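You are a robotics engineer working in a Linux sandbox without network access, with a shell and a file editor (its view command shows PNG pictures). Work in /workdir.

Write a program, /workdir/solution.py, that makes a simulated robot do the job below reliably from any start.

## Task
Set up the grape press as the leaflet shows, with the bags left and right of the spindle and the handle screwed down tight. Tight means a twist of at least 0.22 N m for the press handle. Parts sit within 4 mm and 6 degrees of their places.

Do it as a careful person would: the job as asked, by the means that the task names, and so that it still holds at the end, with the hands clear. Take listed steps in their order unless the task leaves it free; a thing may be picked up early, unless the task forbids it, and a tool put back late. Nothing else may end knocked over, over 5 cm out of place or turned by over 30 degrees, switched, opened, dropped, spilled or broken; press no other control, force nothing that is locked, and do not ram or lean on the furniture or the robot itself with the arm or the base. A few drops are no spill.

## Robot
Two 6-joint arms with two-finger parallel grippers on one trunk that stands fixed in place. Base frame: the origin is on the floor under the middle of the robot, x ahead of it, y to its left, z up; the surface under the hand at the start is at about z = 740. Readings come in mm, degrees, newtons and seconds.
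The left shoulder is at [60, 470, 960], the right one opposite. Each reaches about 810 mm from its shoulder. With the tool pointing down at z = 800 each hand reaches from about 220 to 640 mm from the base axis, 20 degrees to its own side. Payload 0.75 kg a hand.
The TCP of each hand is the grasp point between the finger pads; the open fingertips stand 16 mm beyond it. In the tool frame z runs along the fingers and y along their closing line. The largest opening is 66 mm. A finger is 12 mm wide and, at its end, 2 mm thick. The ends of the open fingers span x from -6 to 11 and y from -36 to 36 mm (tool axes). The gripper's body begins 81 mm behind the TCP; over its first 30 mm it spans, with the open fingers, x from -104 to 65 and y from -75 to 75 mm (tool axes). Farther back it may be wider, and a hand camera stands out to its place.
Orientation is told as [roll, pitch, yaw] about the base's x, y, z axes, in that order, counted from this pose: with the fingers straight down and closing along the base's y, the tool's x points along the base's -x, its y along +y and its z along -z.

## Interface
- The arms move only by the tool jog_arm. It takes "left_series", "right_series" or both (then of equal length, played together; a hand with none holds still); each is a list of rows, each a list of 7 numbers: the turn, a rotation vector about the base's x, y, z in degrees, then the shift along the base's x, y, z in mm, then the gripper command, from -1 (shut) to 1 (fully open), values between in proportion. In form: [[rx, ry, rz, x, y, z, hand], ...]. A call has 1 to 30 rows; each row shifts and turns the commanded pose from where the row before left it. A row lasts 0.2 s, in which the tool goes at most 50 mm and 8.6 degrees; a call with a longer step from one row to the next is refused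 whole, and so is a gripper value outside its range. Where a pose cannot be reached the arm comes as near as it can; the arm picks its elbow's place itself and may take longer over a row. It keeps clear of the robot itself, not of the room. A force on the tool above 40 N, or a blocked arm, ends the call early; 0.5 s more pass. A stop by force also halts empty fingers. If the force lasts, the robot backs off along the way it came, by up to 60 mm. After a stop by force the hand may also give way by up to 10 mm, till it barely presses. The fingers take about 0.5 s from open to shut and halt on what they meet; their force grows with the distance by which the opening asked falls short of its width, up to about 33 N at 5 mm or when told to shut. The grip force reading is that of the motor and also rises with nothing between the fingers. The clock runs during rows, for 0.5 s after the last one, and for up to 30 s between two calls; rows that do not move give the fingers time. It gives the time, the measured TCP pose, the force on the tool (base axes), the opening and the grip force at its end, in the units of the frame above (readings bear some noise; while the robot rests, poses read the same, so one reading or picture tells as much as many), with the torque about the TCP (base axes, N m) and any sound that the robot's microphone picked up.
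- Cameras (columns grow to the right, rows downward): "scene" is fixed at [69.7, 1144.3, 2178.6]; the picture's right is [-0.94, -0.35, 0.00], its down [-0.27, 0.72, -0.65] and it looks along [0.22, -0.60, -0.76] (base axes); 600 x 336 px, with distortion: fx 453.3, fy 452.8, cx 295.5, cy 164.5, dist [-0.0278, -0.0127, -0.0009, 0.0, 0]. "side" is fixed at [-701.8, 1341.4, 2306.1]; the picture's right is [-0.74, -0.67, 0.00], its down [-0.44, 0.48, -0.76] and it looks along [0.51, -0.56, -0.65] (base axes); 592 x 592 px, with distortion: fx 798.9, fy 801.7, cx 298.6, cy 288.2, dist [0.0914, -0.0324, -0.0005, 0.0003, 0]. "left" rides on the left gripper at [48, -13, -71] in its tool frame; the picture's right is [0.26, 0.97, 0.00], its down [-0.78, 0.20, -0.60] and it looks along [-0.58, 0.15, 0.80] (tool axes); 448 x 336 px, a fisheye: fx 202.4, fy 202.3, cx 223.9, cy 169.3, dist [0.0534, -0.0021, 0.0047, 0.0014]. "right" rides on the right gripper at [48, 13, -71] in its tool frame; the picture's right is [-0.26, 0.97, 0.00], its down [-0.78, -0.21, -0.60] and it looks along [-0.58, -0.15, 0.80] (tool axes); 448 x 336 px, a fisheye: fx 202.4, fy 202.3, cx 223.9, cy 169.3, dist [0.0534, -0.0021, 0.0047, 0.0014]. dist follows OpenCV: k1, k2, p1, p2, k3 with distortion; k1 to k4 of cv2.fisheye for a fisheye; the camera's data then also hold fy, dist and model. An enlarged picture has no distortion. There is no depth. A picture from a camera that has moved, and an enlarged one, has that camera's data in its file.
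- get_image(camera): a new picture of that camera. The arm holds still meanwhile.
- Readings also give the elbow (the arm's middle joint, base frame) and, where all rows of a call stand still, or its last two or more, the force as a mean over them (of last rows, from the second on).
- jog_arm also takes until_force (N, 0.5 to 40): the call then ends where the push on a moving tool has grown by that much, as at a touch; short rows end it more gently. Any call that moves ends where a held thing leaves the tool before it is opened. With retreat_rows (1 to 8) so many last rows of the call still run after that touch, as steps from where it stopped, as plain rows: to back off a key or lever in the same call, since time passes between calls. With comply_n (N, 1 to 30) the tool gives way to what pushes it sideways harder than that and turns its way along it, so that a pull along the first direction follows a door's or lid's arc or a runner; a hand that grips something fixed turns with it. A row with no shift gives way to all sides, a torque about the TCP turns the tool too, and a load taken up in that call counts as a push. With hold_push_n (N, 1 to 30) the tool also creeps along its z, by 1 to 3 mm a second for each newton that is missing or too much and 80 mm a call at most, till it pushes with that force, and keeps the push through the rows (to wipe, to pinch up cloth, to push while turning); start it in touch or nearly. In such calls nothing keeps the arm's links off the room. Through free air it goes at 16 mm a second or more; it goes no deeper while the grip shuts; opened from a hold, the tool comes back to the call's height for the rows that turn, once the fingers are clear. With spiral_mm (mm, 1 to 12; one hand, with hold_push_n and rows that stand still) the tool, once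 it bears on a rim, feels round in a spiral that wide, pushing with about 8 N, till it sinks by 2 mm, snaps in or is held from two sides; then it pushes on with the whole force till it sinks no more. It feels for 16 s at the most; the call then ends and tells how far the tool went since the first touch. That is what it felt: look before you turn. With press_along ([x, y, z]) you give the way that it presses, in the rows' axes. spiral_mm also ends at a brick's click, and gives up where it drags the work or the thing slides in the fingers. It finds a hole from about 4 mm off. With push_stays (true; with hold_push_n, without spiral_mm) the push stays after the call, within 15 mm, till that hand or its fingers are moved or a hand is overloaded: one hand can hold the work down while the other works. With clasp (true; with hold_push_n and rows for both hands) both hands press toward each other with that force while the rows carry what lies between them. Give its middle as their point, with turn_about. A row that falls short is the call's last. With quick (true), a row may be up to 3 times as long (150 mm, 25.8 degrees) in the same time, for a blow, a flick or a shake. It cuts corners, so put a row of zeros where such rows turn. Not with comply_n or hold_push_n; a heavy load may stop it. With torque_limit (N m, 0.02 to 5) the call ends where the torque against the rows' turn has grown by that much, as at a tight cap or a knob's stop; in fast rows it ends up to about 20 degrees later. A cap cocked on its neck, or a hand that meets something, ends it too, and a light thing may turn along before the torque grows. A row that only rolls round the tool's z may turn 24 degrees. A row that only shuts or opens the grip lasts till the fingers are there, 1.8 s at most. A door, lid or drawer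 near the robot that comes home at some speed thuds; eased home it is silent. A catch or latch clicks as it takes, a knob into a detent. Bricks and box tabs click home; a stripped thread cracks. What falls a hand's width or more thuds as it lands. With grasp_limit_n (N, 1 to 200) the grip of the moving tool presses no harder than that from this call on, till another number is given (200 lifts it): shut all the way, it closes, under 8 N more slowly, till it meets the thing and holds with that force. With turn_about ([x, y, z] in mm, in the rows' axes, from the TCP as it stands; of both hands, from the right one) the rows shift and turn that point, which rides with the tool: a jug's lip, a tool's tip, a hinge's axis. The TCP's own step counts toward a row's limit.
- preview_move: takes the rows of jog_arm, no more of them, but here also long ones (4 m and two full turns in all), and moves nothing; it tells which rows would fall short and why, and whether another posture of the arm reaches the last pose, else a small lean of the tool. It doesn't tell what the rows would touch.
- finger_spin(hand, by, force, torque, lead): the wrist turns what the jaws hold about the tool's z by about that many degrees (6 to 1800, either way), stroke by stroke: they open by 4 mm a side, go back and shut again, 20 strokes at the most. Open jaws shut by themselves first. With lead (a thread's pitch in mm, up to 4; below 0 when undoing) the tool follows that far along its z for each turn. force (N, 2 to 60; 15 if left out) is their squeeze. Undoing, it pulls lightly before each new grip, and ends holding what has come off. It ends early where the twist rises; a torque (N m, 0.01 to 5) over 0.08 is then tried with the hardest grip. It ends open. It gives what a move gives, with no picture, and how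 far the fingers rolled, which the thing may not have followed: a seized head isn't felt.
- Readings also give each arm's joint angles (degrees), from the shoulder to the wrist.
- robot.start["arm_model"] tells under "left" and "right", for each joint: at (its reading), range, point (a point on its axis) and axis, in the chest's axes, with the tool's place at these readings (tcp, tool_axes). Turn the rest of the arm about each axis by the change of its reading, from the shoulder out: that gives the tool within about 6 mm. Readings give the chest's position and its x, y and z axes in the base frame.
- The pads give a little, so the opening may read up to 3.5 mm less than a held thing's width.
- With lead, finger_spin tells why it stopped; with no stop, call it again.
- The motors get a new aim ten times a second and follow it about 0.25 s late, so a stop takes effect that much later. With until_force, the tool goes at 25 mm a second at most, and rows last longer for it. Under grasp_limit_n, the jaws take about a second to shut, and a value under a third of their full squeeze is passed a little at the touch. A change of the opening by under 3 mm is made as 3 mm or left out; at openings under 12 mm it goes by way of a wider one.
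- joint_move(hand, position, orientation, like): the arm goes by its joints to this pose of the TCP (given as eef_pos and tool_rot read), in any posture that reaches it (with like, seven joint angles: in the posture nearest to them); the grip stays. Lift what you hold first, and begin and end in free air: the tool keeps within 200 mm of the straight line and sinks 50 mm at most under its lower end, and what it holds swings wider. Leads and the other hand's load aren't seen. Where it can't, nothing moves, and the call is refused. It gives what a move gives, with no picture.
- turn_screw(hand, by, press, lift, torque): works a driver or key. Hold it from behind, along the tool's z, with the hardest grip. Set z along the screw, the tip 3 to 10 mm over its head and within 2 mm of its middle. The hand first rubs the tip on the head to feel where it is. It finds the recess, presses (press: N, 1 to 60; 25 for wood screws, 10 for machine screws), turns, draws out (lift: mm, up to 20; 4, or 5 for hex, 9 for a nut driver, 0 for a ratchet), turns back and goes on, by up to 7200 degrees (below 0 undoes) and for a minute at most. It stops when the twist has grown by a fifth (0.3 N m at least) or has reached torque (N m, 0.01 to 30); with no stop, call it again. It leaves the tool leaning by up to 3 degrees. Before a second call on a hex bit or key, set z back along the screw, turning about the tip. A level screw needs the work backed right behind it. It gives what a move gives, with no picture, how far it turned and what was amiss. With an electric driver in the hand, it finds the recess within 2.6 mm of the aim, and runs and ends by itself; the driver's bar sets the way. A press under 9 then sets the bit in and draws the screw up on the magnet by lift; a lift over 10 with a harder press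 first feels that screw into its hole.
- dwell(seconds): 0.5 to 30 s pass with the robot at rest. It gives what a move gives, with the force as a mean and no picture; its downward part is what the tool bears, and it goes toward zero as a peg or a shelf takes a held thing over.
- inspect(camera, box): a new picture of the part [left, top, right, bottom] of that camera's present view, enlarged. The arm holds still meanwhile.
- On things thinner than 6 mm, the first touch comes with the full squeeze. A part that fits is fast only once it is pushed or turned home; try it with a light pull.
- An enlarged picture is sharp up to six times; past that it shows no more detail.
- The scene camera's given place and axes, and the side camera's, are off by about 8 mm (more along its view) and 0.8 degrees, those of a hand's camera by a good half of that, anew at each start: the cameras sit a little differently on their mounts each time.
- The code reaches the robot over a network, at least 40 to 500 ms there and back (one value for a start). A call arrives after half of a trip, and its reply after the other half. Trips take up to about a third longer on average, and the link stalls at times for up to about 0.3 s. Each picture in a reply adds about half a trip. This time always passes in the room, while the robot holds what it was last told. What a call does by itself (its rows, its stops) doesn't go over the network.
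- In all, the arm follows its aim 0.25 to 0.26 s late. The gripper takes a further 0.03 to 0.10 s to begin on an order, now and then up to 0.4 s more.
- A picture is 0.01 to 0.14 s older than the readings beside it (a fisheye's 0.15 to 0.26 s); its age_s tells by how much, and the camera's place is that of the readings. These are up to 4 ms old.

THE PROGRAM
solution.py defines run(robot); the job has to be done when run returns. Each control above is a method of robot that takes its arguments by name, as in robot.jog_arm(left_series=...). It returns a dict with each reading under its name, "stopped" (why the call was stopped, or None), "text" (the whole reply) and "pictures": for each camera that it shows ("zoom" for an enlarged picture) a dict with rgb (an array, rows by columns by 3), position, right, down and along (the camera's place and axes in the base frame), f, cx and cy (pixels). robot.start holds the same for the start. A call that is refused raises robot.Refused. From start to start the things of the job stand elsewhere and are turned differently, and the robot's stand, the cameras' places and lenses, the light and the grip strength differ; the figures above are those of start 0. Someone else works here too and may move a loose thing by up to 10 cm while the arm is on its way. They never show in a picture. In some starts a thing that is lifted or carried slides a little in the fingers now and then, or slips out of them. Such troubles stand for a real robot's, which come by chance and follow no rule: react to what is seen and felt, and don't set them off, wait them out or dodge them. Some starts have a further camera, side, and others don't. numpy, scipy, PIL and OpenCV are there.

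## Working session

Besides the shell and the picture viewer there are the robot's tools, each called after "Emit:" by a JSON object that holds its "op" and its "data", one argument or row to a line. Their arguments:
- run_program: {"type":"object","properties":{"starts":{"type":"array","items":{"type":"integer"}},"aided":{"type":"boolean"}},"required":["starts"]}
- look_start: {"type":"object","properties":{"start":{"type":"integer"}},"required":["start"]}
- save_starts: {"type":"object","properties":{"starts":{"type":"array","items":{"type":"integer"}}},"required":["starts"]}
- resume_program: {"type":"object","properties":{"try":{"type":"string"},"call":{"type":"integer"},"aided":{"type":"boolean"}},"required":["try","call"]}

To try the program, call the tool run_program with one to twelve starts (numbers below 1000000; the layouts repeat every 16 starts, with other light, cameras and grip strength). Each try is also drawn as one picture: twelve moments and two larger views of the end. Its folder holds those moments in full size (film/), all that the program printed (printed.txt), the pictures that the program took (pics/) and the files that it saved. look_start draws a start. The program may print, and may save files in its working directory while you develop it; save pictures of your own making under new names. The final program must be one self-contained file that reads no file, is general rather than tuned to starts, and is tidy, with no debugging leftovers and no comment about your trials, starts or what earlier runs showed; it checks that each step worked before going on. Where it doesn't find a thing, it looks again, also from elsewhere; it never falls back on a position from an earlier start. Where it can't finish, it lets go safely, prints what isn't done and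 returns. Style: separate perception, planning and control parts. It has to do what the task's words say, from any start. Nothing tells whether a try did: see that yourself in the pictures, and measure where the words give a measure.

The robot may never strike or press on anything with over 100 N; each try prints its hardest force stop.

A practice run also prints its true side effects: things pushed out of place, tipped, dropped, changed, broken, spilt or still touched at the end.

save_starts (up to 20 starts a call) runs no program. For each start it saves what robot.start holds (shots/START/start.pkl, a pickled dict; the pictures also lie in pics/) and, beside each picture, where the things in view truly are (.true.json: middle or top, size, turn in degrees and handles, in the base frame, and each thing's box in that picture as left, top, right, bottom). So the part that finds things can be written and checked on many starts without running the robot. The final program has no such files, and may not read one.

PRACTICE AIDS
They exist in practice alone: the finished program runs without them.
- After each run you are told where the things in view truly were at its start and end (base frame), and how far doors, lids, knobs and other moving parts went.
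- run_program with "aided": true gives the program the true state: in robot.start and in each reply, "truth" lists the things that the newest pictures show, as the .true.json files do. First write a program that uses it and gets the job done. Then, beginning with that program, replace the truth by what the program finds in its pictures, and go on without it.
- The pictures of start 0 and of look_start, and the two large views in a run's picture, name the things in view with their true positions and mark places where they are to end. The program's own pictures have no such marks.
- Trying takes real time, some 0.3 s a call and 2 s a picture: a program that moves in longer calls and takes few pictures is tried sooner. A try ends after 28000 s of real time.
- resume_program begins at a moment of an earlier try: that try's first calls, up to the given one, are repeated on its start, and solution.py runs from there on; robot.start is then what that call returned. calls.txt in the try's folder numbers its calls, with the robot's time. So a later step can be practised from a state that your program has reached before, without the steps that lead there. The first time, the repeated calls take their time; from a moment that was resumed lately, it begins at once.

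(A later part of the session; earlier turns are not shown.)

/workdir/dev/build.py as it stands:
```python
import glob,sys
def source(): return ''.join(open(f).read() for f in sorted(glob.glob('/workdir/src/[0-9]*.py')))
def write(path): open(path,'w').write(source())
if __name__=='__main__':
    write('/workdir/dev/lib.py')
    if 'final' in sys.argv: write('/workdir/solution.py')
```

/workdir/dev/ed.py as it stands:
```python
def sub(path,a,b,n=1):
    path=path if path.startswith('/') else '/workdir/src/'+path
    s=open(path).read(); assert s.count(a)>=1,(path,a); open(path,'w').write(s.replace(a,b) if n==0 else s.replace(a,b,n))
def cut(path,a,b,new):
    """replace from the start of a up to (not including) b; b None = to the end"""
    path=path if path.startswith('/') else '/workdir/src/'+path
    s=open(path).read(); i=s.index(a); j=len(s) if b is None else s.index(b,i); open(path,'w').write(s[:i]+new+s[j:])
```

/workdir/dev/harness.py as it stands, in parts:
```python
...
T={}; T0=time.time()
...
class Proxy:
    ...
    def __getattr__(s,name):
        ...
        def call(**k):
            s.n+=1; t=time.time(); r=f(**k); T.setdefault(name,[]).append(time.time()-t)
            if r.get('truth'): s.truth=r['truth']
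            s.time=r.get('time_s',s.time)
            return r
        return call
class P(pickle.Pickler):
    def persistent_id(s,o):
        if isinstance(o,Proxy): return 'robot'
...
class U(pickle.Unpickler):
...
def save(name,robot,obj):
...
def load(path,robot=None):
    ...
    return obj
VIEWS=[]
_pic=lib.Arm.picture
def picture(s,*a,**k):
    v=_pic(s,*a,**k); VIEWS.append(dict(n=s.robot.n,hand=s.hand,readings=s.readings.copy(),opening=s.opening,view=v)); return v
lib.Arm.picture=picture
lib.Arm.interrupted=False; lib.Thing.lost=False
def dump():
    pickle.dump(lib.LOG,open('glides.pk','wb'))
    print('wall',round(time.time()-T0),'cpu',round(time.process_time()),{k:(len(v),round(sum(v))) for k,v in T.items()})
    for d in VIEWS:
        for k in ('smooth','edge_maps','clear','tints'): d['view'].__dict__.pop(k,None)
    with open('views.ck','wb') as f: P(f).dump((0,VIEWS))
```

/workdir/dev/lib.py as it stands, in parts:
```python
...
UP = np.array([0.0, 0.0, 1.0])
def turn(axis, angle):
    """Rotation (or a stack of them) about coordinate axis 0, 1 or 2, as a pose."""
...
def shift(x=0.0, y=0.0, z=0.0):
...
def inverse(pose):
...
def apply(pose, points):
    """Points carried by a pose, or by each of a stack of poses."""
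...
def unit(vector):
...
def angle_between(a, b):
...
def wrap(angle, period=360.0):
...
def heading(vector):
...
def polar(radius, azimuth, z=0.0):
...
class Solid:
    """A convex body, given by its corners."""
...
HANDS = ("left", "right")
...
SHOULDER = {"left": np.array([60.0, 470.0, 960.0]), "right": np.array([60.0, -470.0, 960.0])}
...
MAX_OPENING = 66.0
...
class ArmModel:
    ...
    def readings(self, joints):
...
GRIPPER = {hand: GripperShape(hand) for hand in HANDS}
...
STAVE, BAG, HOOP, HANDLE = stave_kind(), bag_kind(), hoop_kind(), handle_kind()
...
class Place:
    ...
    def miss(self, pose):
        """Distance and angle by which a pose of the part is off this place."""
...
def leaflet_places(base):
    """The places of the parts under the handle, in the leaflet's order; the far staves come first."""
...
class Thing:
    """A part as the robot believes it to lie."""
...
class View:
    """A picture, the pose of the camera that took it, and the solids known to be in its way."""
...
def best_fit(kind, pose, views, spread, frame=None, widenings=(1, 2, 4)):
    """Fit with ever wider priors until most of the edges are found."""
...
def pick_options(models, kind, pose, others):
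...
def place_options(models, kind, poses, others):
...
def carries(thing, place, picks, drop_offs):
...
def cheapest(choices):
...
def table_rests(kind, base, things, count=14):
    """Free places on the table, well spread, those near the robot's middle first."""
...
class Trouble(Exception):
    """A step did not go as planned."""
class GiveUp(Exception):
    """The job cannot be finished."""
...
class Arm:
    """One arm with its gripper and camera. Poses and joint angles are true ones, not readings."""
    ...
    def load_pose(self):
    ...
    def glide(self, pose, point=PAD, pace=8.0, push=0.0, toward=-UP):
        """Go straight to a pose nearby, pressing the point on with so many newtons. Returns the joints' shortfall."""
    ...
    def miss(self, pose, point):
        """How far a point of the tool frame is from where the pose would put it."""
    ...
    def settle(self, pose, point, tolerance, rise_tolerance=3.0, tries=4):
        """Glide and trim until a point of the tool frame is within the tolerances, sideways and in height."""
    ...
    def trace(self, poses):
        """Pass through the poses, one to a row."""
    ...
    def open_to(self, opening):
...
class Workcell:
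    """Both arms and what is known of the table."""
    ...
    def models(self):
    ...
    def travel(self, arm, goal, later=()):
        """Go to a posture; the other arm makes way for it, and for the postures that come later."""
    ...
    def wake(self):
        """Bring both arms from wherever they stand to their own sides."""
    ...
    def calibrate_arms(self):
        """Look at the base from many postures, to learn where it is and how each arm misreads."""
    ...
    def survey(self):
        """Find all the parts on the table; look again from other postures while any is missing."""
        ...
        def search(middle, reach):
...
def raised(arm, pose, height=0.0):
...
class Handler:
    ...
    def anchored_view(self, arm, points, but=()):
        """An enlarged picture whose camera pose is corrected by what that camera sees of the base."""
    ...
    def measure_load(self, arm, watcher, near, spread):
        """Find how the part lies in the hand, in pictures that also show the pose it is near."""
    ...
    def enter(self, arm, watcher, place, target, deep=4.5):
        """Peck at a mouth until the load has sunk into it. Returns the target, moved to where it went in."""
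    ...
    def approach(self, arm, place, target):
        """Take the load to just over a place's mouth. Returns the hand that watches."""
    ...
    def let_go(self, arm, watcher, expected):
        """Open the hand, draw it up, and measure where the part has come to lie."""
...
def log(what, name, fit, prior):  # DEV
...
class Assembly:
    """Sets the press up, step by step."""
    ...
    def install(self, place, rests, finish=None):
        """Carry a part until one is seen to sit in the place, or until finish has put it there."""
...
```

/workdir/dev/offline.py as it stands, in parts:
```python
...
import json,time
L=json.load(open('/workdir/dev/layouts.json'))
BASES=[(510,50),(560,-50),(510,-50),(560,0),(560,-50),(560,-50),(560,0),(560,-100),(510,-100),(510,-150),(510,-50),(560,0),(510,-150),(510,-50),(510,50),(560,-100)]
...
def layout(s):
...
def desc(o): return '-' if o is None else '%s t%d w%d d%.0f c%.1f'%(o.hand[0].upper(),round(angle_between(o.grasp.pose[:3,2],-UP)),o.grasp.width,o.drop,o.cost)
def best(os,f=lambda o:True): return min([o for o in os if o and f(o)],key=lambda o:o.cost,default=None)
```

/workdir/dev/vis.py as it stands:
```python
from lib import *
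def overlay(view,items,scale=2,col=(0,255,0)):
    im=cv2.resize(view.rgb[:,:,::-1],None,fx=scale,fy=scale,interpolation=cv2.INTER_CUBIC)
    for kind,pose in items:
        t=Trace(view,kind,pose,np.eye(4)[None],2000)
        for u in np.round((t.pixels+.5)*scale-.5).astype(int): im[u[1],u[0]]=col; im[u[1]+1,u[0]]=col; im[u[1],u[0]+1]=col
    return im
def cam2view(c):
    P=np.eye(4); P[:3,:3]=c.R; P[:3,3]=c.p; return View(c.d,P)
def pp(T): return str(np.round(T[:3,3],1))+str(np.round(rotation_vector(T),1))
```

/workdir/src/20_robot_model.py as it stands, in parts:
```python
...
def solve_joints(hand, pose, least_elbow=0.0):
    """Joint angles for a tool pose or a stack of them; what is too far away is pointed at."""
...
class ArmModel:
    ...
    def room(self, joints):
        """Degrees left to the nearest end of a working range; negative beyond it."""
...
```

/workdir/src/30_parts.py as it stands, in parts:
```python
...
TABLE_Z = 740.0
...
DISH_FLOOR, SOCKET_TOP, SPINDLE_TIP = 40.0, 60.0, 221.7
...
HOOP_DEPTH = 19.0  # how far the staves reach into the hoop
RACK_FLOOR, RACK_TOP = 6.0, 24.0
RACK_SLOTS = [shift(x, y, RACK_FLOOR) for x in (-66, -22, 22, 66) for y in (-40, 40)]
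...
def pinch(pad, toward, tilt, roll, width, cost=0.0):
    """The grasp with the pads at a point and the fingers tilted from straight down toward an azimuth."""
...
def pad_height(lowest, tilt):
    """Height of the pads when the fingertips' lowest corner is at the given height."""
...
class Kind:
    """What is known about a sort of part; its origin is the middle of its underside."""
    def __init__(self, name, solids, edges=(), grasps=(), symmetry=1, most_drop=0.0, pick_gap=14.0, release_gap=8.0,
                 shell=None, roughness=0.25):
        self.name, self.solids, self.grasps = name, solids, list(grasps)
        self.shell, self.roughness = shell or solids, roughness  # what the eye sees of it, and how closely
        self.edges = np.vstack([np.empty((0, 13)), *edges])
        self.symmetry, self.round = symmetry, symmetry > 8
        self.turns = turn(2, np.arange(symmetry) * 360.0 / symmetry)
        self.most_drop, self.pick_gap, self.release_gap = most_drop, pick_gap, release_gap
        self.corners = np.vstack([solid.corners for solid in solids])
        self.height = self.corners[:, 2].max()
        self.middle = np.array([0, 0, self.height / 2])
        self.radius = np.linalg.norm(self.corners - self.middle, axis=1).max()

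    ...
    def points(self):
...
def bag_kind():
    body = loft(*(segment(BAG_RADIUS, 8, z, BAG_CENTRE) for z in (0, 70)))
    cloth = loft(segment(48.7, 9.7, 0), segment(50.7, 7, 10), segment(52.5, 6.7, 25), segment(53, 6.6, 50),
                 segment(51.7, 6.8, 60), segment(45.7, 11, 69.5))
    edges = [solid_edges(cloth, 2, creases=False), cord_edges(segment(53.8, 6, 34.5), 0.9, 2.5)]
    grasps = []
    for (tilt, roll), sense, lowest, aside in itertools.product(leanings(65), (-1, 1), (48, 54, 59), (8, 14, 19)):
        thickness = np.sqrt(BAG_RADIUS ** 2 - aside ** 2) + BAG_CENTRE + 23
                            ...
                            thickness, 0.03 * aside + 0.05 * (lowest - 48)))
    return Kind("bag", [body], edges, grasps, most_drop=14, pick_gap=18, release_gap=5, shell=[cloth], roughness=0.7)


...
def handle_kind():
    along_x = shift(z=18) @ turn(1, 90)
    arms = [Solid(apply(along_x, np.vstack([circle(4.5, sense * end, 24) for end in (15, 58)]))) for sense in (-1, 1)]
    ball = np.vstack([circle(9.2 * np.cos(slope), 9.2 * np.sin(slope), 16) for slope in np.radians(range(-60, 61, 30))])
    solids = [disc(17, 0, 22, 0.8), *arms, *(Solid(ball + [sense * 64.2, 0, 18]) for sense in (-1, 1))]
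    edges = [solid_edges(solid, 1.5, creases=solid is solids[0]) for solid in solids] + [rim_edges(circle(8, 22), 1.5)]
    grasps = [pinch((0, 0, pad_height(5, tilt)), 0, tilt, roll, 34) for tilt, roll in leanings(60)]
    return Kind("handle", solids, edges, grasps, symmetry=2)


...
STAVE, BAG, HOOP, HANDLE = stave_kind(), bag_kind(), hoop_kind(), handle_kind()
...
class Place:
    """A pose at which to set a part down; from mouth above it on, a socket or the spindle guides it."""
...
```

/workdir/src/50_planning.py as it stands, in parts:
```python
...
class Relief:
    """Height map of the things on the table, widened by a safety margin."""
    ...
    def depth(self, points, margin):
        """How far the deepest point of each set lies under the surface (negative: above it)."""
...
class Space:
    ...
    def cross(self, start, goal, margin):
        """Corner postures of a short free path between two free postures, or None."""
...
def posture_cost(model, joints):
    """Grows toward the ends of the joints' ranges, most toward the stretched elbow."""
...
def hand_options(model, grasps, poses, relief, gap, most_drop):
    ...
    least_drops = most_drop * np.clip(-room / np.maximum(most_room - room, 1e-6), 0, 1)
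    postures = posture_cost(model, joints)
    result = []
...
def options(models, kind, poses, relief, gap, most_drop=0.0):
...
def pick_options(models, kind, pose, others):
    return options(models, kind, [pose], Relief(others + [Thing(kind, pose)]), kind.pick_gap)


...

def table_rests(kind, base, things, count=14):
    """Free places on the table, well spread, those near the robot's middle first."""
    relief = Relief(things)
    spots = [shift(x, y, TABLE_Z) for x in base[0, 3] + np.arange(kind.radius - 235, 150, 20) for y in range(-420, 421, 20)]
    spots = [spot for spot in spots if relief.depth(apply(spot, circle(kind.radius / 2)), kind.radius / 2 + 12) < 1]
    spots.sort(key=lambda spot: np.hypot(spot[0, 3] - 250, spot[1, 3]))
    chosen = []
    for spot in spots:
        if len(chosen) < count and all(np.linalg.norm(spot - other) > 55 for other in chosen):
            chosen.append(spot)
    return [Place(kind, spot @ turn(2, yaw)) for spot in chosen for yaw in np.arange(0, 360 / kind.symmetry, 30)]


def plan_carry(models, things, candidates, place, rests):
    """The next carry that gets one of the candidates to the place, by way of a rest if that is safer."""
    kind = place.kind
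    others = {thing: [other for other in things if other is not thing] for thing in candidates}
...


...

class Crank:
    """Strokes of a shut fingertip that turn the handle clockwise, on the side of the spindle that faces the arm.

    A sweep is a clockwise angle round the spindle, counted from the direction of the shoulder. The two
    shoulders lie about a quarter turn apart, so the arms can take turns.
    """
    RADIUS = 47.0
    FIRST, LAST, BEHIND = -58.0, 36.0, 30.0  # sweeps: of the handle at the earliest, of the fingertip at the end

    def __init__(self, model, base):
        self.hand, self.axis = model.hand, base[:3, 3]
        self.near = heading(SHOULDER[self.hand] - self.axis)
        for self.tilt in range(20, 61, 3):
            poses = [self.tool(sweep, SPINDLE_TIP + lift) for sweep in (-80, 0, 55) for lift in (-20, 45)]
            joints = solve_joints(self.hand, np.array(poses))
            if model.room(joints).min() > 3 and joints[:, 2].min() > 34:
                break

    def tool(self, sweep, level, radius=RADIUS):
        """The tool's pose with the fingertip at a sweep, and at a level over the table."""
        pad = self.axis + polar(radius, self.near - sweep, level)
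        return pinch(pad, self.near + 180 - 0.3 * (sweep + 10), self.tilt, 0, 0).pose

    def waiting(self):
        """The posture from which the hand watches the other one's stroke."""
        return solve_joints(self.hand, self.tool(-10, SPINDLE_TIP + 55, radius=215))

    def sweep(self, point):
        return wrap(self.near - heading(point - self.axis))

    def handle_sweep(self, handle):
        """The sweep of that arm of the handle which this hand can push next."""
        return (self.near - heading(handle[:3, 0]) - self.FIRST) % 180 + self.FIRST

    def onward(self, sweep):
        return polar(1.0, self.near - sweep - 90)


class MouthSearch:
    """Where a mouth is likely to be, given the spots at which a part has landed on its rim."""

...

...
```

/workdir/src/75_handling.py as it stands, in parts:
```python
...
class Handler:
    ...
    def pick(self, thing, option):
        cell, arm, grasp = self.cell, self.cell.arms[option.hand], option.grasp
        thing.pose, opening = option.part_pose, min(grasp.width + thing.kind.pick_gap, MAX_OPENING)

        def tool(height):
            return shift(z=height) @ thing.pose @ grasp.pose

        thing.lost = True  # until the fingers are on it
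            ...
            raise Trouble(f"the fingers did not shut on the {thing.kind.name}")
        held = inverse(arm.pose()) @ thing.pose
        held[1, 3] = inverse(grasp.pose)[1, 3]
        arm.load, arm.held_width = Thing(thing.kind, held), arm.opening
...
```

```bash
cd /workdir; cat > /tmp/e2.py <<'E'
import sys; sys.path.insert(0,'/workdir/dev')
from ed import *
cut('50_planning.py','class Crank:','class MouthSearch:','''class Crank:
    """Half turns of the handle, with one of its bars between the fingers of the nearer hand.

    A sweep is that bar's clockwise angle round the spindle, counted from the direction of the shoulder.
    """
    RADIUS, FIRST, LAST = 46.0, -105.0, 100.0
    FORK, OPENING = np.array([1.5, 0.0, 3.0]), 25.0  # where the bar lies in the tool frame, and the gap for it

    def __init__(self, models, base):
        self.axis = base[:3, 3]
        self.hand = min(HANDS, key=lambda hand: np.linalg.norm(SHOULDER[hand] - self.axis))
        self.near = heading(SHOULDER[self.hand] - self.axis)
        for self.tilt in range(10, 50, 2):
            poses = [self.tool(sweep, self.axis[2] + SPINDLE_TIP, back) for sweep in (self.FIRST, self.LAST) for back in (0, 45)]
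            if models[self.hand].room(solve_joints(self.hand, np.array(poses))).min() > 12:
                break

    def tool(self, sweep, level, back=0.0):
        """The tool's pose at a sweep when the handle's underside is at a level, drawn back along the fingers."""
        bar = polar(1.0, self.near - sweep)
        along = polar(-np.sin(np.radians(self.tilt)), self.near, -np.cos(np.radians(self.tilt)))
        closing = unit(np.cross(along, bar))
        pose = shift(*self.axis[:2] + self.RADIUS * bar[:2], level + BAR_HEIGHT)
        pose[:3, :3] = np.c_[np.cross(closing, along), closing, along]
        return pose @ shift(*-self.FORK) @ shift(z=-back)

    def sweep(self, tool):
        return wrap(self.near - heading(apply(tool, self.FORK) - self.axis))

    def handle_sweep(self, handle):
        """The sweep of the bar that is to be pushed next."""
        return (self.near - heading(handle[:3, 0]) - self.FIRST) % 180 + self.FIRST

    def onward(self, sweep):
        return polar(1.0, self.near - sweep - 90)


''')
sub('30_parts.py','along_x = shift(z=18) @ turn(1, 90)','along_x = shift(z=BAR_HEIGHT) @ turn(1, 90)')
sub('30_parts.py','[sense * 64.2, 0, 18]','[sense * 64.2, 0, BAR_HEIGHT]')
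sub('30_parts.py','RACK_FLOOR, RACK_TOP =','''THREAD_PITCH, BAR_HEIGHT = 3.0, 18.0  # the latter over the handle's underside
RACK_FLOOR, RACK_TOP =''')
E
python3 /tmp/e2.py; python3 dev/build.py; cat > /tmp/c1.py <<'E'
import sys; sys.path.insert(0,'/workdir/dev')
from vis import *; import harness as H
from offline import *
c=H.load('011_start0/cal'); M=c.models
def dist(kind,pose,pts):
    p=apply(inverse(pose),pts); return min((p@s.planes[:,:3].T+s.planes[:,3]).max(1).min() for s in kind.solids)
for b in sorted(set(BASES)):
    base=shift(*b,TABLE_Z); k=Crank(M,base); h=k.hand
    S=(-105,-60,-30,0,30,60,100)
    J=solve_joints(h,np.array([k.tool(s,l,bk) for l in (937,957) for bk in (0,45) for s in S]))
    pts=GRIPPER[h].points(k.OPENING)
    cl=[round(dist(HANDLE,base@shift(z=197)@turn(2,k.near-s),apply(k.tool(s,937),pts)),1) for s in S]
    up=[round(dist(HANDLE,base@shift(z=197)@turn(2,k.near-s),np.vstack([apply(k.tool(t,937,40),pts) for t in S])),1) for s in S]
    low=min(apply(k.tool(s,937),pts)[:,2].min() for s in S)
    print(b,h,'tilt',k.tilt,'near',round(k.near),'j5',J[:,4].min().round(),'elb',J[:,2].min().round(),'room',M[h].room(J).min().round(),'j6',J[:7,5].round(),'clear',cl,min(up),round(low),k.tool(0,937)[:3,0].round(1))
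E
python3 /tmp/c1.py
```

```text
(510, -150) right tilt 10 near -145 j5 70.0 elb 43.0 room 18.0 j6 [-110.  -65.  -33.    0.   33.   65.  105.] clear [np.float64(7.8), np.float64(7.2), np.float64(7.2), np.float64(7.3), np.float64(7.2), np.float64(7.2), np.float64(7.7)] 16.3 940 [-0.8 -0.6 -0.2]
(510, -100) right tilt 16 near -141 j5 64.0 elb 41.0 room 16.0 j6 [-109.  -66.  -34.   -0.   34.   66.  105.] clear [np.float64(7.7), np.float64(7.4), np.float64(7.2), np.float64(7.0), np.float64(7.2), np.float64(7.4), np.float64(7.7)] 14.3 938 [-0.7 -0.6 -0.3]
(510, -50) right tilt 24 near -137 j5 55.0 elb 44.0 room 19.0 j6 [-109.  -67.  -35.   -0.   35.   67.  104.] clear [np.float64(7.7), np.float64(7.4), np.float64(6.9), np.float64(7.0), np.float64(6.9), np.float64(7.4), np.float64(7.5)] 10.8 937 [-0.7 -0.6 -0.4]
(510, 50) left tilt 24 near 137 j5 55.0 elb 44.0 room 19.0 j6 [ 109.   67.   35.   -0.  -35.  -67. -104.] clear [np.float64(7.7), np.float64(7.4), np.float64(6.9), np.float64(7.0), np.float64(6.9), np.float64(7.4), np.float64(7.5)] 10.8 937 [-0.7  0.6 -0.4]
(560, -100) right tilt 24 near -143 j5 56.0 elb 39.0 room 14.0 j6 [-109.  -67.  -35.    0.   35.   67.  104.] clear [np.float64(7.7), np.float64(7.4), np.float64(6.9), np.float64(7.0), np.float64(6.9), np.float64(7.4), np.float64(7.5)] 10.8 937 [-0.7 -0.5 -0.4]
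(560, -50) right tilt 34 near -140 j5 43.0 elb 43.0 room 18.0 j6 [-108.  -70.  -38.    0.   38.   70.  104.] clear [np.float64(8.3), np.float64(7.1), np.float64(6.5), np.float64(6.3), np.float64(6.5), np.float64(7.1), np.float64(8.0)] 6.5 936 [-0.6 -0.5 -0.6]
(560, 0) left tilt 42 near 137 j5 34.0 elb 39.0 room 14.0 j6 [ 107.   73.   42.    0.  -42.  -73. -104.] clear [np.float64(8.5), np.float64(6.8), np.float64(6.1), np.float64(5.8), np.float64(6.1), np.float64(6.8), np.float64(8.3)] 3.5 935 [-0.5  0.5 -0.7]
```

```bash
cd /workdir; cat > /tmp/c2.py <<'E'
import sys; sys.path.insert(0,'/workdir/dev')
from vis import *; import harness as H
from offline import *
c=H.load('011_start0/cal'); M=c.models
base,th=layout(14); P=leaflet_places(base)
for t in th:
    if t.kind is not STAVE: print(t.kind.name,t.pose[:3,3].round(),round(heading(t.pose[:3,0])))
bags=[t for t in th if t.kind is BAG]
for b in bags:
    o=[t for t in th if t is not b]; pk=pick_options(M,BAG,b.pose,o)
    print('pick',[ (h,sum(1 for p in pk if p and p.hand==h),desc(best(pk,lambda p:p.hand==h))) for h in HANDS])
    for p in P[:2]:
        for other in (False,True):
            d=place_options(M,BAG,p.poses,o+([Thing(BAG,[q for q in P[:2] if q is not p][0].pose)] if other else []))
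            cr=cheapest(carries(b,p,pk,d))
            print('  place',p.pose[1,3],other,[(h,sum(1 for p in d if p and p.hand==h)) for h in HANDS],cr and (desc(cr.drop_off),round(cr.cost,1)))
R=table_rests(BAG,base,th); print(len(R),sorted(set(tuple(r.pose[:2,3].round()) for r in R)))
E
python3 /tmp/c2.py
```

```text
base [510.  50. 740.] 0
leaflet [510.  50. 740.] 0
rack [372. 338. 740.] -86
hoop [ 562. -320.  740.] -180
bag [391. -96. 740.] 89
bag [ 607. -132.  740.] 32
board [ 358. -321.  740.] 95
spacer [554. 400. 740.] 15
spacer [557. 238. 740.] 168
washer [652. 334. 740.] 50
handle [332.  57. 740.] -88
pick [('left', 101, 'L t50 w45 d0 c1.9'), ('right', 390, 'R t0 w45 d0 c0.2')]
  place 81.0 False [('left', 108), ('right', 0)] ('L t45 w44 d0 c0.9', np.float64(2.9))
  place 81.0 True [('left', 96), ('right', 0)] ('L t40 w44 d6 c1.7', np.float64(3.9))
  place 19.0 False [('left', 54), ('right', 49)] ('R t30 w42 d0 c1.7', np.float64(3.4))
  place 19.0 True [('left', 48), ('right', 43)] ('R t30 w42 d3 c2.4', np.float64(4.0))
pick [('left', 0, '-'), ('right', 0, '-')]
  place 81.0 False [('left', 108), ('right', 0)] None
  place 81.0 True [('left', 96), ('right', 0)] None
  place 19.0 False [('left', 54), ('right', 49)] None
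  place 19.0 True [('left', 48), ('right', 43)] None
0 []
```

```bash
cd /workdir; cat > /tmp/e3.py <<'E'
import sys; sys.path.insert(0,'/workdir/dev')
from ed import *
cut('50_planning.py','def table_rests(','def plan_carry(','''def table_rests(kind, base, things, count=14):
    """Free places on the table, well spread, those near the robot's middle first."""
    relief, yaws = Relief(things), turn(2, np.arange(0, 360 / kind.symmetry, 30))
    spots = [shift(x, y, TABLE_Z) for x in base[0, 3] + np.arange(kind.radius - 240, 150, 20) for y in range(-520, 521, 20)]
    spots.sort(key=lambda spot: np.hypot(spot[0, 3] - 250, spot[1, 3]))
    chosen, rests = [], []
    for spot in spots:
        if len(chosen) < count and all(np.linalg.norm(spot - other) > 55 for other in chosen):
            free = relief.depth(apply(spot @ yaws, kind.points), 15) < 1
            if free.mean() > 0.3:
                chosen.append(spot)
                rests += [Place(kind, spot @ yaw) for yaw in yaws[free]]
    return rests


''')
sub('50_planning.py','''    return options(models, kind, [pose], Relief(others + [Thing(kind, pose)]), kind.pick_gap)''','''    """A part that is out of reach otherwise may be taken askew, so that the grip tips it."""
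    pivot = shift(z=kind.height - 15)
    poses = [pose @ pivot @ turn(1, lean) @ inverse(pivot) for lean in kind.leans]
    return options(models, kind, poses, Relief(others + [Thing(kind, pose)]), kind.pick_gap)''')
sub('50_planning.py','postures = posture_cost(model, joints)','postures = posture_cost(model, joints) + 0.15 * angle_between(poses[:, :3, 2], UP)')
sub('30_parts.py','shell=None, roughness=0.25):','shell=None, roughness=0.25, leans=(0,)):')
sub('30_parts.py','self.name, self.solids, self.grasps = name, solids, list(grasps)','self.name, self.solids, self.grasps, self.leans = name, solids, list(grasps), leans')
sub('30_parts.py','shell=[cloth], roughness=0.7)','shell=[cloth], roughness=0.7,\n                leans=range(-24, 25, 6))')
sub('30_parts.py','''    grasps = [pinch((0, 0, pad_height(5, tilt)), 0, tilt, roll, 34) for tilt, roll in leanings(60)]
    return Kind("handle"''','''    grasps = [pinch((0, 0, pad_height(5, tilt)), toward, tilt, roll, 34, 0.02 * abs(toward))
              for tilt, roll in leanings(60) for toward in (0, -20, 20, -40, 40)]
    return Kind("handle"''')
sub('75_handling.py','''        thing.pose, opening = option.part_pose, min(grasp.width + thing.kind.pick_gap, MAX_OPENING)

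        def tool(height):
            return shift(z=height) @ thing.pose @ grasp.pose
''','''        twist, opening = inverse(thing.pose) @ option.part_pose, min(grasp.width + thing.kind.pick_gap, MAX_OPENING)

        def tool(height):
            return shift(z=height) @ thing.pose @ twist @ grasp.pose
''')
sub('75_handling.py','held = inverse(arm.pose()) @ thing.pose\n','held = inverse(arm.pose()) @ thing.pose @ twist\n')
E
python3 /tmp/e3.py; python3 dev/build.py; python3 /tmp/c2.py | tail -11
```

```text
pick [('left', 267, 'L t50 w45 d0 c1.9'), ('right', 422, 'R t0 w45 d0 c0.2')]
  place 81.0 False [('left', 108), ('right', 0)] ('L t45 w44 d0 c0.9', np.float64(2.9))
  place 81.0 True [('left', 96), ('right', 0)] ('L t35 w44 d4 c1.5', np.float64(3.8))
  place 19.0 False [('left', 54), ('right', 49)] ('R t30 w42 d0 c1.7', np.float64(3.4))
  place 19.0 True [('left', 48), ('right', 43)] ('R t30 w42 d3 c2.4', np.float64(4.0))
pick [('left', 0, '-'), ('right', 307, 'R t0 w45 d0 c3.4')]
  place 81.0 False [('left', 108), ('right', 0)] None
  place 81.0 True [('left', 96), ('right', 0)] None
  place 19.0 False [('left', 54), ('right', 49)] ('R t30 w42 d0 c1.7', np.float64(6.9))
  place 19.0 True [('left', 48), ('right', 43)] ('R t30 w42 d0 c2.2', np.float64(7.5))
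75 [(np.float64(338.0), np.float64(-420.0)), (np.float64(338.0), np.float64(-180.0)), (np.float64(338.0), np.float64(180.0)), (np.float64(398.0), np.float64(-180.0)), (np.float64(398.0), np.float64(160.0)), (np.float64(438.0), np.float64(-400.0)), (np.float64(438.0), np.float64(-220.0)), (np.float64(458.0), np.float64(-160.0)), (np.float64(458.0), np.float64(200.0)), (np.float64(498.0), np.float64(-200.0)), (np.float64(498.0), np.float64(-120.0)), (np.float64(518.0), np.float64(320.0)), (np.float64(538.0), np.float64(-160.0)), (np.float64(618.0), np.float64(160.0))]
```

```bash
cd /workdir; cat > src/77_winding.py <<'E'


class Winder:
    """Screws the handle down the spindle until it is tight."""
    STRIDE, BACK = 7.0, 46.0  # degrees per row, and how far the fingers draw back between strokes

    def __init__(self, handler, handle, seat):
        self.handler, self.cell, self.handle, self.seat = handler, handler.cell, handle, seat
        self.crank = Crank(self.cell.models, self.cell.base)
        self.arm = self.cell.arms[self.crank.hand]

    def level(self, sweep):
        """Level of the handle's underside once its next bar has come to a sweep."""
        return self.handle.pose[2, 3] - THREAD_PITCH * (sweep - self.crank.handle_sweep(self.handle.pose)) / 360

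    def tool(self, sweep, back=0.0):
        return shift(z=0.25 * back) @ self.crank.tool(sweep, self.level(sweep), 0.85 * back)

    def sweeps(self, start, end):
        return np.linspace(start, end, int(abs(end - start) / self.STRIDE) + 2)[1:]

    def measure(self, expected):
        view = self.handler.anchored_view(self.arm, apply(expected, HANDLE.corners), but=[self.handle])
        fit = best_fit(HANDLE, expected, [view], [0.7, 0.7, 8, 1, 1, 1.2])
        log('handle', 'z %.1f sweep %.0f' % (fit.pose[2, 3], self.crank.handle_sweep(fit.pose)), fit, expected)  # DEV
        if fit.share < 0.5:
            raise Trouble("the handle is not where it should be")
        self.handle.pose = fit.pose

    def stroke(self, limit):
        """One half turn. Tells whether the handle has stalled."""
        arm, crank, start = self.arm, self.crank, self.crank.handle_sweep(self.handle.pose)
        arm.settle(self.tool(start, 25), crank.FORK, 2.0, tries=2)
        arm.glide(self.tool(start), crank.FORK)
        stalled = False
        if self.level(crank.LAST) > self.seat + 4:
            arm.trace([self.tool(sweep) for sweep in self.sweeps(start, crank.LAST)])
        else:
            for sweep in self.sweeps(start, crank.LAST):
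                arm.trace([self.tool(sweep)] * 2)
                now = crank.sweep(arm.pose())
                force = -np.array(arm.reply[arm.hand + "_force"])
                print('    step %.0f lag %.1f miss' % (sweep, sweep - now), arm.miss(self.tool(now), crank.FORK).round(1), 'F %.1f' % (force @ crank.onward(now)), force, arm.reply.get('sound', ''), (solve_joints(arm.hand, arm.aim) - arm.readings).round(1))  # DEV
                if sweep - now > 6: self.arm.picture(apply(self.handle.pose, HANDLE.corners), wait=False)  # DEV
                if abs(force @ crank.onward(now)) > limit or sweep - now > 50:
                    stalled = True
                    break
        end = crank.sweep(arm.pose())
        turned = end - 6 - start
        expected = shift(z=-THREAD_PITCH * turned / 360) @ self.handle.pose @ turn(2, -turned)
        arm.trace([self.tool(end - 6, back) for back in (0, 0, 10, 22, 34, self.BACK)]
                  + [self.tool(sweep, self.BACK) for sweep in self.sweeps(end - 6, crank.handle_sweep(expected))])
        self.measure(expected)
        return stalled

    def wind(self):
        arm = self.arm
        arm.open_to(self.crank.OPENING)
        sweep = self.crank.handle_sweep(self.handle.pose)
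        later = [raised(arm, self.tool(sweep)) for sweep in self.sweeps(self.crank.FIRST, self.crank.LAST)]
        self.cell.travel(arm, raised(arm, self.tool(sweep, self.BACK + 10)), later)
        self.measure(self.handle.pose)
        for _ in range(30):
            if self.stroke(12):
                return
        raise GiveUp("the handle does not get tight")
E
cat >> src/80_task.py <<'E'

    def start_handle(self, arm, place, option):
        """Set the handle on the spindle's tip."""
        handler = self.handler
        watcher = handler.approach(arm, place, option.part_pose)
        target = handler.enter(arm, watcher, place, option.part_pose, deep=2.0)
        for push in (0, 3, 6, 6, 9, 6):  # DEV
            arm.glide(shift(*target[:2, 3], arm.load_pose()[2, 3] - 2) @ shift(*-target[:3, 3]) @ target @ inverse(arm.load.pose), arm.load.pose[:3, 3], push=push)  # DEV
            print('   seat', push, (arm.load_pose()[:3, 3] - target[:3, 3]).round(1), arm.reply[arm.hand + '_force'])  # DEV
        handler.measure_load(arm, watcher, target, [0.7, 1.2, 0.7, 1, 1, 1])
        if TWIST:
            for angle in range(8, 41, 8):
                arm.glide(shift(*target[:2, 3], arm.load_pose()[2, 3] - 1) @ shift(*-target[:3, 3]) @ target @ turn(2, -angle) @ inverse(arm.load.pose), arm.load.pose[:3, 3], push=5)
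                print('   twist', angle, (arm.load_pose()[:3, 3] - target[:3, 3]).round(1), arm.reply[arm.hand + '_force'])  # DEV
        arm.glide(arm.pose())
        return handler.let_go(arm, watcher, arm.load_pose())

    def mount_handle(self):
        place = Place(HANDLE, self.cell.base @ shift(z=SPINDLE_TIP - 6), 6.0, yaws=range(0, 180, 15))
        return self.install(place, lambda: self.rests(HANDLE), self.start_handle)
TWIST = False
E
python3 - <<'E'
import sys; sys.path.insert(0,'/workdir/dev')
from ed import *
cut('/workdir/dev/harness.py','VIEWS=[]',None,'''VIEWS=[]
_pic=lib.Arm.picture
def flush(keep):
    while len(VIEWS)>keep:
        d=VIEWS.pop(0); v=lib.View({k:x for k,x in d['view'].picture.items()},d['view'].pose,d['view'].screens); v.doubt=d['view'].doubt
        v.rgb=v.picture['rgb']=None; v.screens=[(s.corners.astype(np.float32),p) for s,p in v.screens]; d['view']=v
        with open('views.pk','ab') as f: P(f).dump(d)
def picture(s,*a,**k):
    v=_pic(s,*a,**k); VIEWS.append(dict(n=s.robot.n,hand=s.hand,readings=s.readings.copy(),opening=s.opening,view=v)); flush(6); return v
lib.Arm.picture=picture
def views(run,only=None):
    import glob,cv2
    out=[]
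    with open(f'/workdir/runs/{run}/views.pk','rb') as f:
        while f.peek(1):
            u=U(f); u.robot=None; d=u.load(); v=d['view']
            if only is not None and d['n'] not in only: continue
            v.rgb=v.picture['rgb']=cv2.imread(glob.glob(f'/workdir/runs/{run}/pics/{d["n"]:03d}_*.png')[0])[:,:,::-1].copy()
            v.screens=[(lib.Solid(c),p) for c,p in v.screens]; out.append(d)
    return out
lib.Arm.interrupted=False; lib.Thing.lost=False
def dump():
    import resource
    pickle.dump(lib.LOG,open('glides.pk','wb')); flush(0)
    print('wall',round(time.time()-T0),'cpu',round(time.process_time()),'MB',resource.getrusage(0).ru_maxrss//1024,{k:(len(v),round(sum(v))) for k,v in T.items()})
''')
sub('/workdir/dev/harness.py',"            s.time=r.get('time_s',s.time)\n","            s.time=r.get('time_s',s.time)\n            snd=[(k,v) for k,v in r.items() if 'sound' in k and v]\n            if snd: print('   SOUND',s.n,snd)\n            if r.get('stopped'): print('   STOPPED',s.n,r['stopped'])\n")
E
cat > dev/exp.py <<'E'
from lib import *
import lib, harness as H, traceback, time, os, re
def start_number(): return int(re.search(r'start(\d+)',os.getcwd()).group(1))
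def truth(robot,word):
    print('   TRUTH',[(t['name'],t['centre'],t['yaw'],t.get('tilt')) for t in robot.truth or [] if word in t['name']])
def begin(robot):
    c=Workcell(robot); c.wake(); c.calibrate_arms(); print('base',c.base[:3,3].round(1)); c.survey(); H.save('survey',robot,c); return c
def parts(robot,c,indices):
    a=Assembly(c); places=leaflet_places(c.base)
    for i in indices:
        print('==',i)
        try: a.install(places[i],lambda:a.rests(places[i].kind,places[i+1:]))
        except GiveUp as e:
            print('GIVEUP',e)
            if places[i].kind is not STAVE or any(arm.load for arm in c.arms.values()): raise
        H.save(f'done{i}',robot,c)
    return a
def handle(robot,c,limits=(20,30)):
    a=Assembly(c); t=a.mount_handle(); truth(robot,'handle'); H.save('mounted',robot,c)
    w=Winder(a.handler,t,TABLE_Z+197); w.wind(); truth(robot,'handle'); H.save('wound',robot,c)
    for l in limits: print('LIMIT',l); w.stroke(l); truth(robot,'handle')
E
cat > solution.py <<'E'
import sys,time
sys.path.insert(0, '/workdir/dev')
from exp import *
def run(robot):
    robot=H.Proxy(robot)
    try:
        c=H.load('019_start9/done1',robot)
        for t in c.things:
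            if t.kind is BAG: t.in_place=True
        parts(robot,c,[11,12,13,14])
        handle(robot,c)
    except Exception: traceback.print_exc(file=sys.stdout)
    finally: H.dump()
E
python3 dev/build.py; python3 -c "
import sys; sys.path.insert(0,'/workdir/dev'); import exp"
```

```text
(no output)
```

Emit:
{"op": "resume_program", "data": {
  "try": "019_start9",
  "call": 222,
  "aided": true
}}

```text
start 9: the program ran to its end; ended at 1131 s after 528 calls; force stops 0; side effects: none; picture: runs/024_start9/film.png
truly, at the start (base frame, mm): oak stave middle [338.0, 201.0, 803.0], turned -91.0 degrees; oak stave middle [337.0, 157.0, 803.0], turned -91.0 degrees; oak stave middle [335.0, 113.0, 803.0], turned -91.0 degrees; oak stave middle [334.0, 69.0, 803.0], turned -91.0 degrees; oak stave middle [418.0, 199.0, 803.0], turned -91.0 degrees; oak stave middle [417.0, 155.0, 803.0], turned -91.0 degrees; oak stave middle [415.0, 111.0, 803.0], turned -91.0 degrees; oak stave middle [414.0, 67.0, 803.0], turned -91.0 degrees; iron hoop middle [612.0, -571.0, 751.0], turned -156.0 degrees; grape bag middle [433.0, -377.0, 775.0], turned 127.0 degrees; grape bag middle [545.0, -377.0, 775.0], turned -16.0 degrees; pressing board middle [406.0, -519.0, 755.0], turned -78.0 degrees; spacer block middle [625.0, 249.0, 752.0], turned 61.0 degrees; spacer block middle [400.0, 281.0, 752.0], turned -90.0 degrees; thrust washer middle [559.0, 107.0, 744.0], turned -54.0 degrees; press handle middle [311.0, -102.0, 753.0], turned 99.0 degrees
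truly, at the end (base frame, mm): oak stave middle [338.0, 201.0, 803.0], turned -91.0 degrees; oak stave middle [337.0, 157.0, 803.0], turned -91.0 degrees; oak stave middle [335.0, 113.0, 803.0], turned -91.0 degrees; oak stave middle [334.0, 69.0, 803.0], turned -91.0 degrees; oak stave middle [418.0, 199.0, 803.0], turned -91.0 degrees; oak stave middle [417.0, 155.0, 803.0], turned -91.0 degrees; oak stave middle [415.0, 111.0, 803.0], turned -91.0 degrees; oak stave middle [414.0, 67.0, 803.0], turned -91.0 degrees; iron hoop middle [612.0, -571.0, 751.0], turned -156.0 degrees; grape bag middle [510.0, -181.0, 815.0], turned -89.0 degrees; grape bag middle [511.0, -120.0, 815.0], turned 90.0 degrees; pressing board middle [509.0, -150.0, 865.0], turned -154.0 degrees; spacer block middle [511.0, -150.0, 916.0], turned 91.0 degrees; spacer block middle [510.0, -149.0, 892.0], turned 62.0 degrees; thrust washer middle [510.0, -149.0, 932.0], turned -99.0 degrees; press handle middle [510.0, -150.0, 954.0], turned 127.0 degrees
[ 0.1  0.6 -0.5] F 10.6 [-12.1  -7.4  -3.6]  [ 0.3 -1.9 -0.5  0.   0.8  0.7]
    step -36 lag 0.9 miss [ 0.2  0.6 -0.2] F 7.1 [-9.1 -5.2 -0. ]  [ 0.3 -1.9 -0.5  0.   0.6  0.5]
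    step -29 lag 1.8 miss [ 0.   0.1 -1.2] F 7.0 [-11.   -7.5  -1.2]  [ 0.4 -2.  -0.3  0.   0.4  0.9]
    step -22 lag 3.7 miss [ 0.2  0.3 -1.8] F 6.1 [-9.7 -5.   1.7]  [ 0.4 -2.2 -0.2  0.3  0.5  0.4]
    step -16 lag 4.6 miss [ 0.2  0.3 -1.3] F 4.9 [-11.1  -7.5  -0.4]  [ 0.5 -2.1 -0.2  0.2  0.5  0.9]
    step -9 lag 5.7 miss [ 0.3  0.3 -1.9] F 4.4 [-12.   -7.4  -0.2]  [ 0.7 -2.2 -0.2 -0.   0.4  0.8]
    step -2 lag 5.0 miss [ 0.4  0.3 -1.7] F 3.1 [-10.6  -5.4   0.3]  [ 0.7 -2.1 -0.3 -0.   0.3  0.8]
    step 5 lag 4.5 miss [ 0.6  0.4 -1.4] F -0.3 [-8.2 -6.1  0.7]  [ 0.6 -2.1 -0.3  0.3  0.3  0.4]
    step 12 lag 5.7 miss [ 0.2  0.1 -1.5] F 0.7 [-4.6 -1.8  2. ]  [ 0.7 -1.9 -0.6  0.   0.4  0.7]
    step 18 lag 3.8 miss [1.4 0.5 2.6] F 0.7 [1.6 1.4 2.9]  [ 0.6 -1.6 -1.1  0.1  0.4  0.2]
    step 25 lag 2.6 miss [ 3.7  0.8 -0.2] F 1.2 [ 1.4  1.5 -2.2]  [ 0.6 -0.8 -0.5  0.1  0.3  0.4]
    step 32 lag 5.0 miss [ 4.2  0.6 -0.4] F 4.5 [ 3.9  5.1 -0.4]  [ 0.9 -0.6 -0.9 -0.   0.4  0.7]
    step 39 lag 4.1 miss [ 4.1  0.  -0.9] F 7.3 [7.7 7.4 2.3]  [ 0.8 -1.  -0.3  0.  -0.   0.4]
    step 46 lag 2.5 miss [ 4.  -0.5 -1.3] F 9.7 [8.9 8.6 1.4]  [ 0.7 -0.8 -0.8 -0.1  0.2  0.4]
    step 52 lag 4.1 miss [ 4.2 -1.  -1.8] F 10.3 [8.1 8.7 2.4]  [ 0.8 -0.6 -1.2  0.1  0.7  0.5]
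    step 59 lag 2.6 miss [ 3.6 -1.4 -2.2] F 11.7 [9.  9.  3.1]  [ 0.7 -0.9 -0.7  0.1  0.2  0.3]
    step 66 lag 2.1 miss [ 3.1 -1.7 -2.1] F 13.2 [10.6  9.2  3.9]  [ 0.6 -0.9 -0.7  0.   0.1  0.4]
    step 73 lag 2.2 miss [ 2.7 -1.9 -2.3] F 13.0 [9.3 9.3 2.6]  [ 0.6 -0.6 -1.3  0.   0.7  0.4]
    step 80 lag 0.8 miss [ 2.2 -2.1 -2.7] F 13.3 [10.2  8.7  3.3]  [ 0.6 -0.9 -0.8 -0.1  0.3  0.7]
    step 86 lag 0.7 miss [ 1.7 -2.  -2.7] F 14.2 [10.6  9.4  2.3]  [ 0.5 -0.8 -1.1 -0.1  0.5  0.6]
    step 93 lag 1.6 miss [ 1.2 -1.8 -2.4] F 15.1 [10.9 10.9  2.9]  [ 0.5 -0.6 -1.3 -0.1  0.4  0.4]
    step 100 lag 1.5 miss [ 0.9 -1.7 -2.4] F 14.3 [11.1  9.8  2.8]  [ 0.4 -0.3 -1.9 -0.   1.   0.5]
   anchor right share 0.94 n 499 d [0.2 0.1 0.3] [-0.1 -0.  -0.1] doubt [0.1 0.1 0.1 0.4 0.3 0.2]
   handle z 939.7 sweep -92 share 0.73 n 228 d [ 0.1 -0.1  0.2] [0.  0.1 4.1] doubt [0.5 0.3 0.1 0.5 0.5 0.5]
   TRUTH [('press handle', [510.0, -150.0, 954.0], 127.0, 0)]
wall 1188 cpu 27 MB 188 {'jog_arm': (316, 898), 'dwell': (76, 103), 'inspect': (136, 162)}
```

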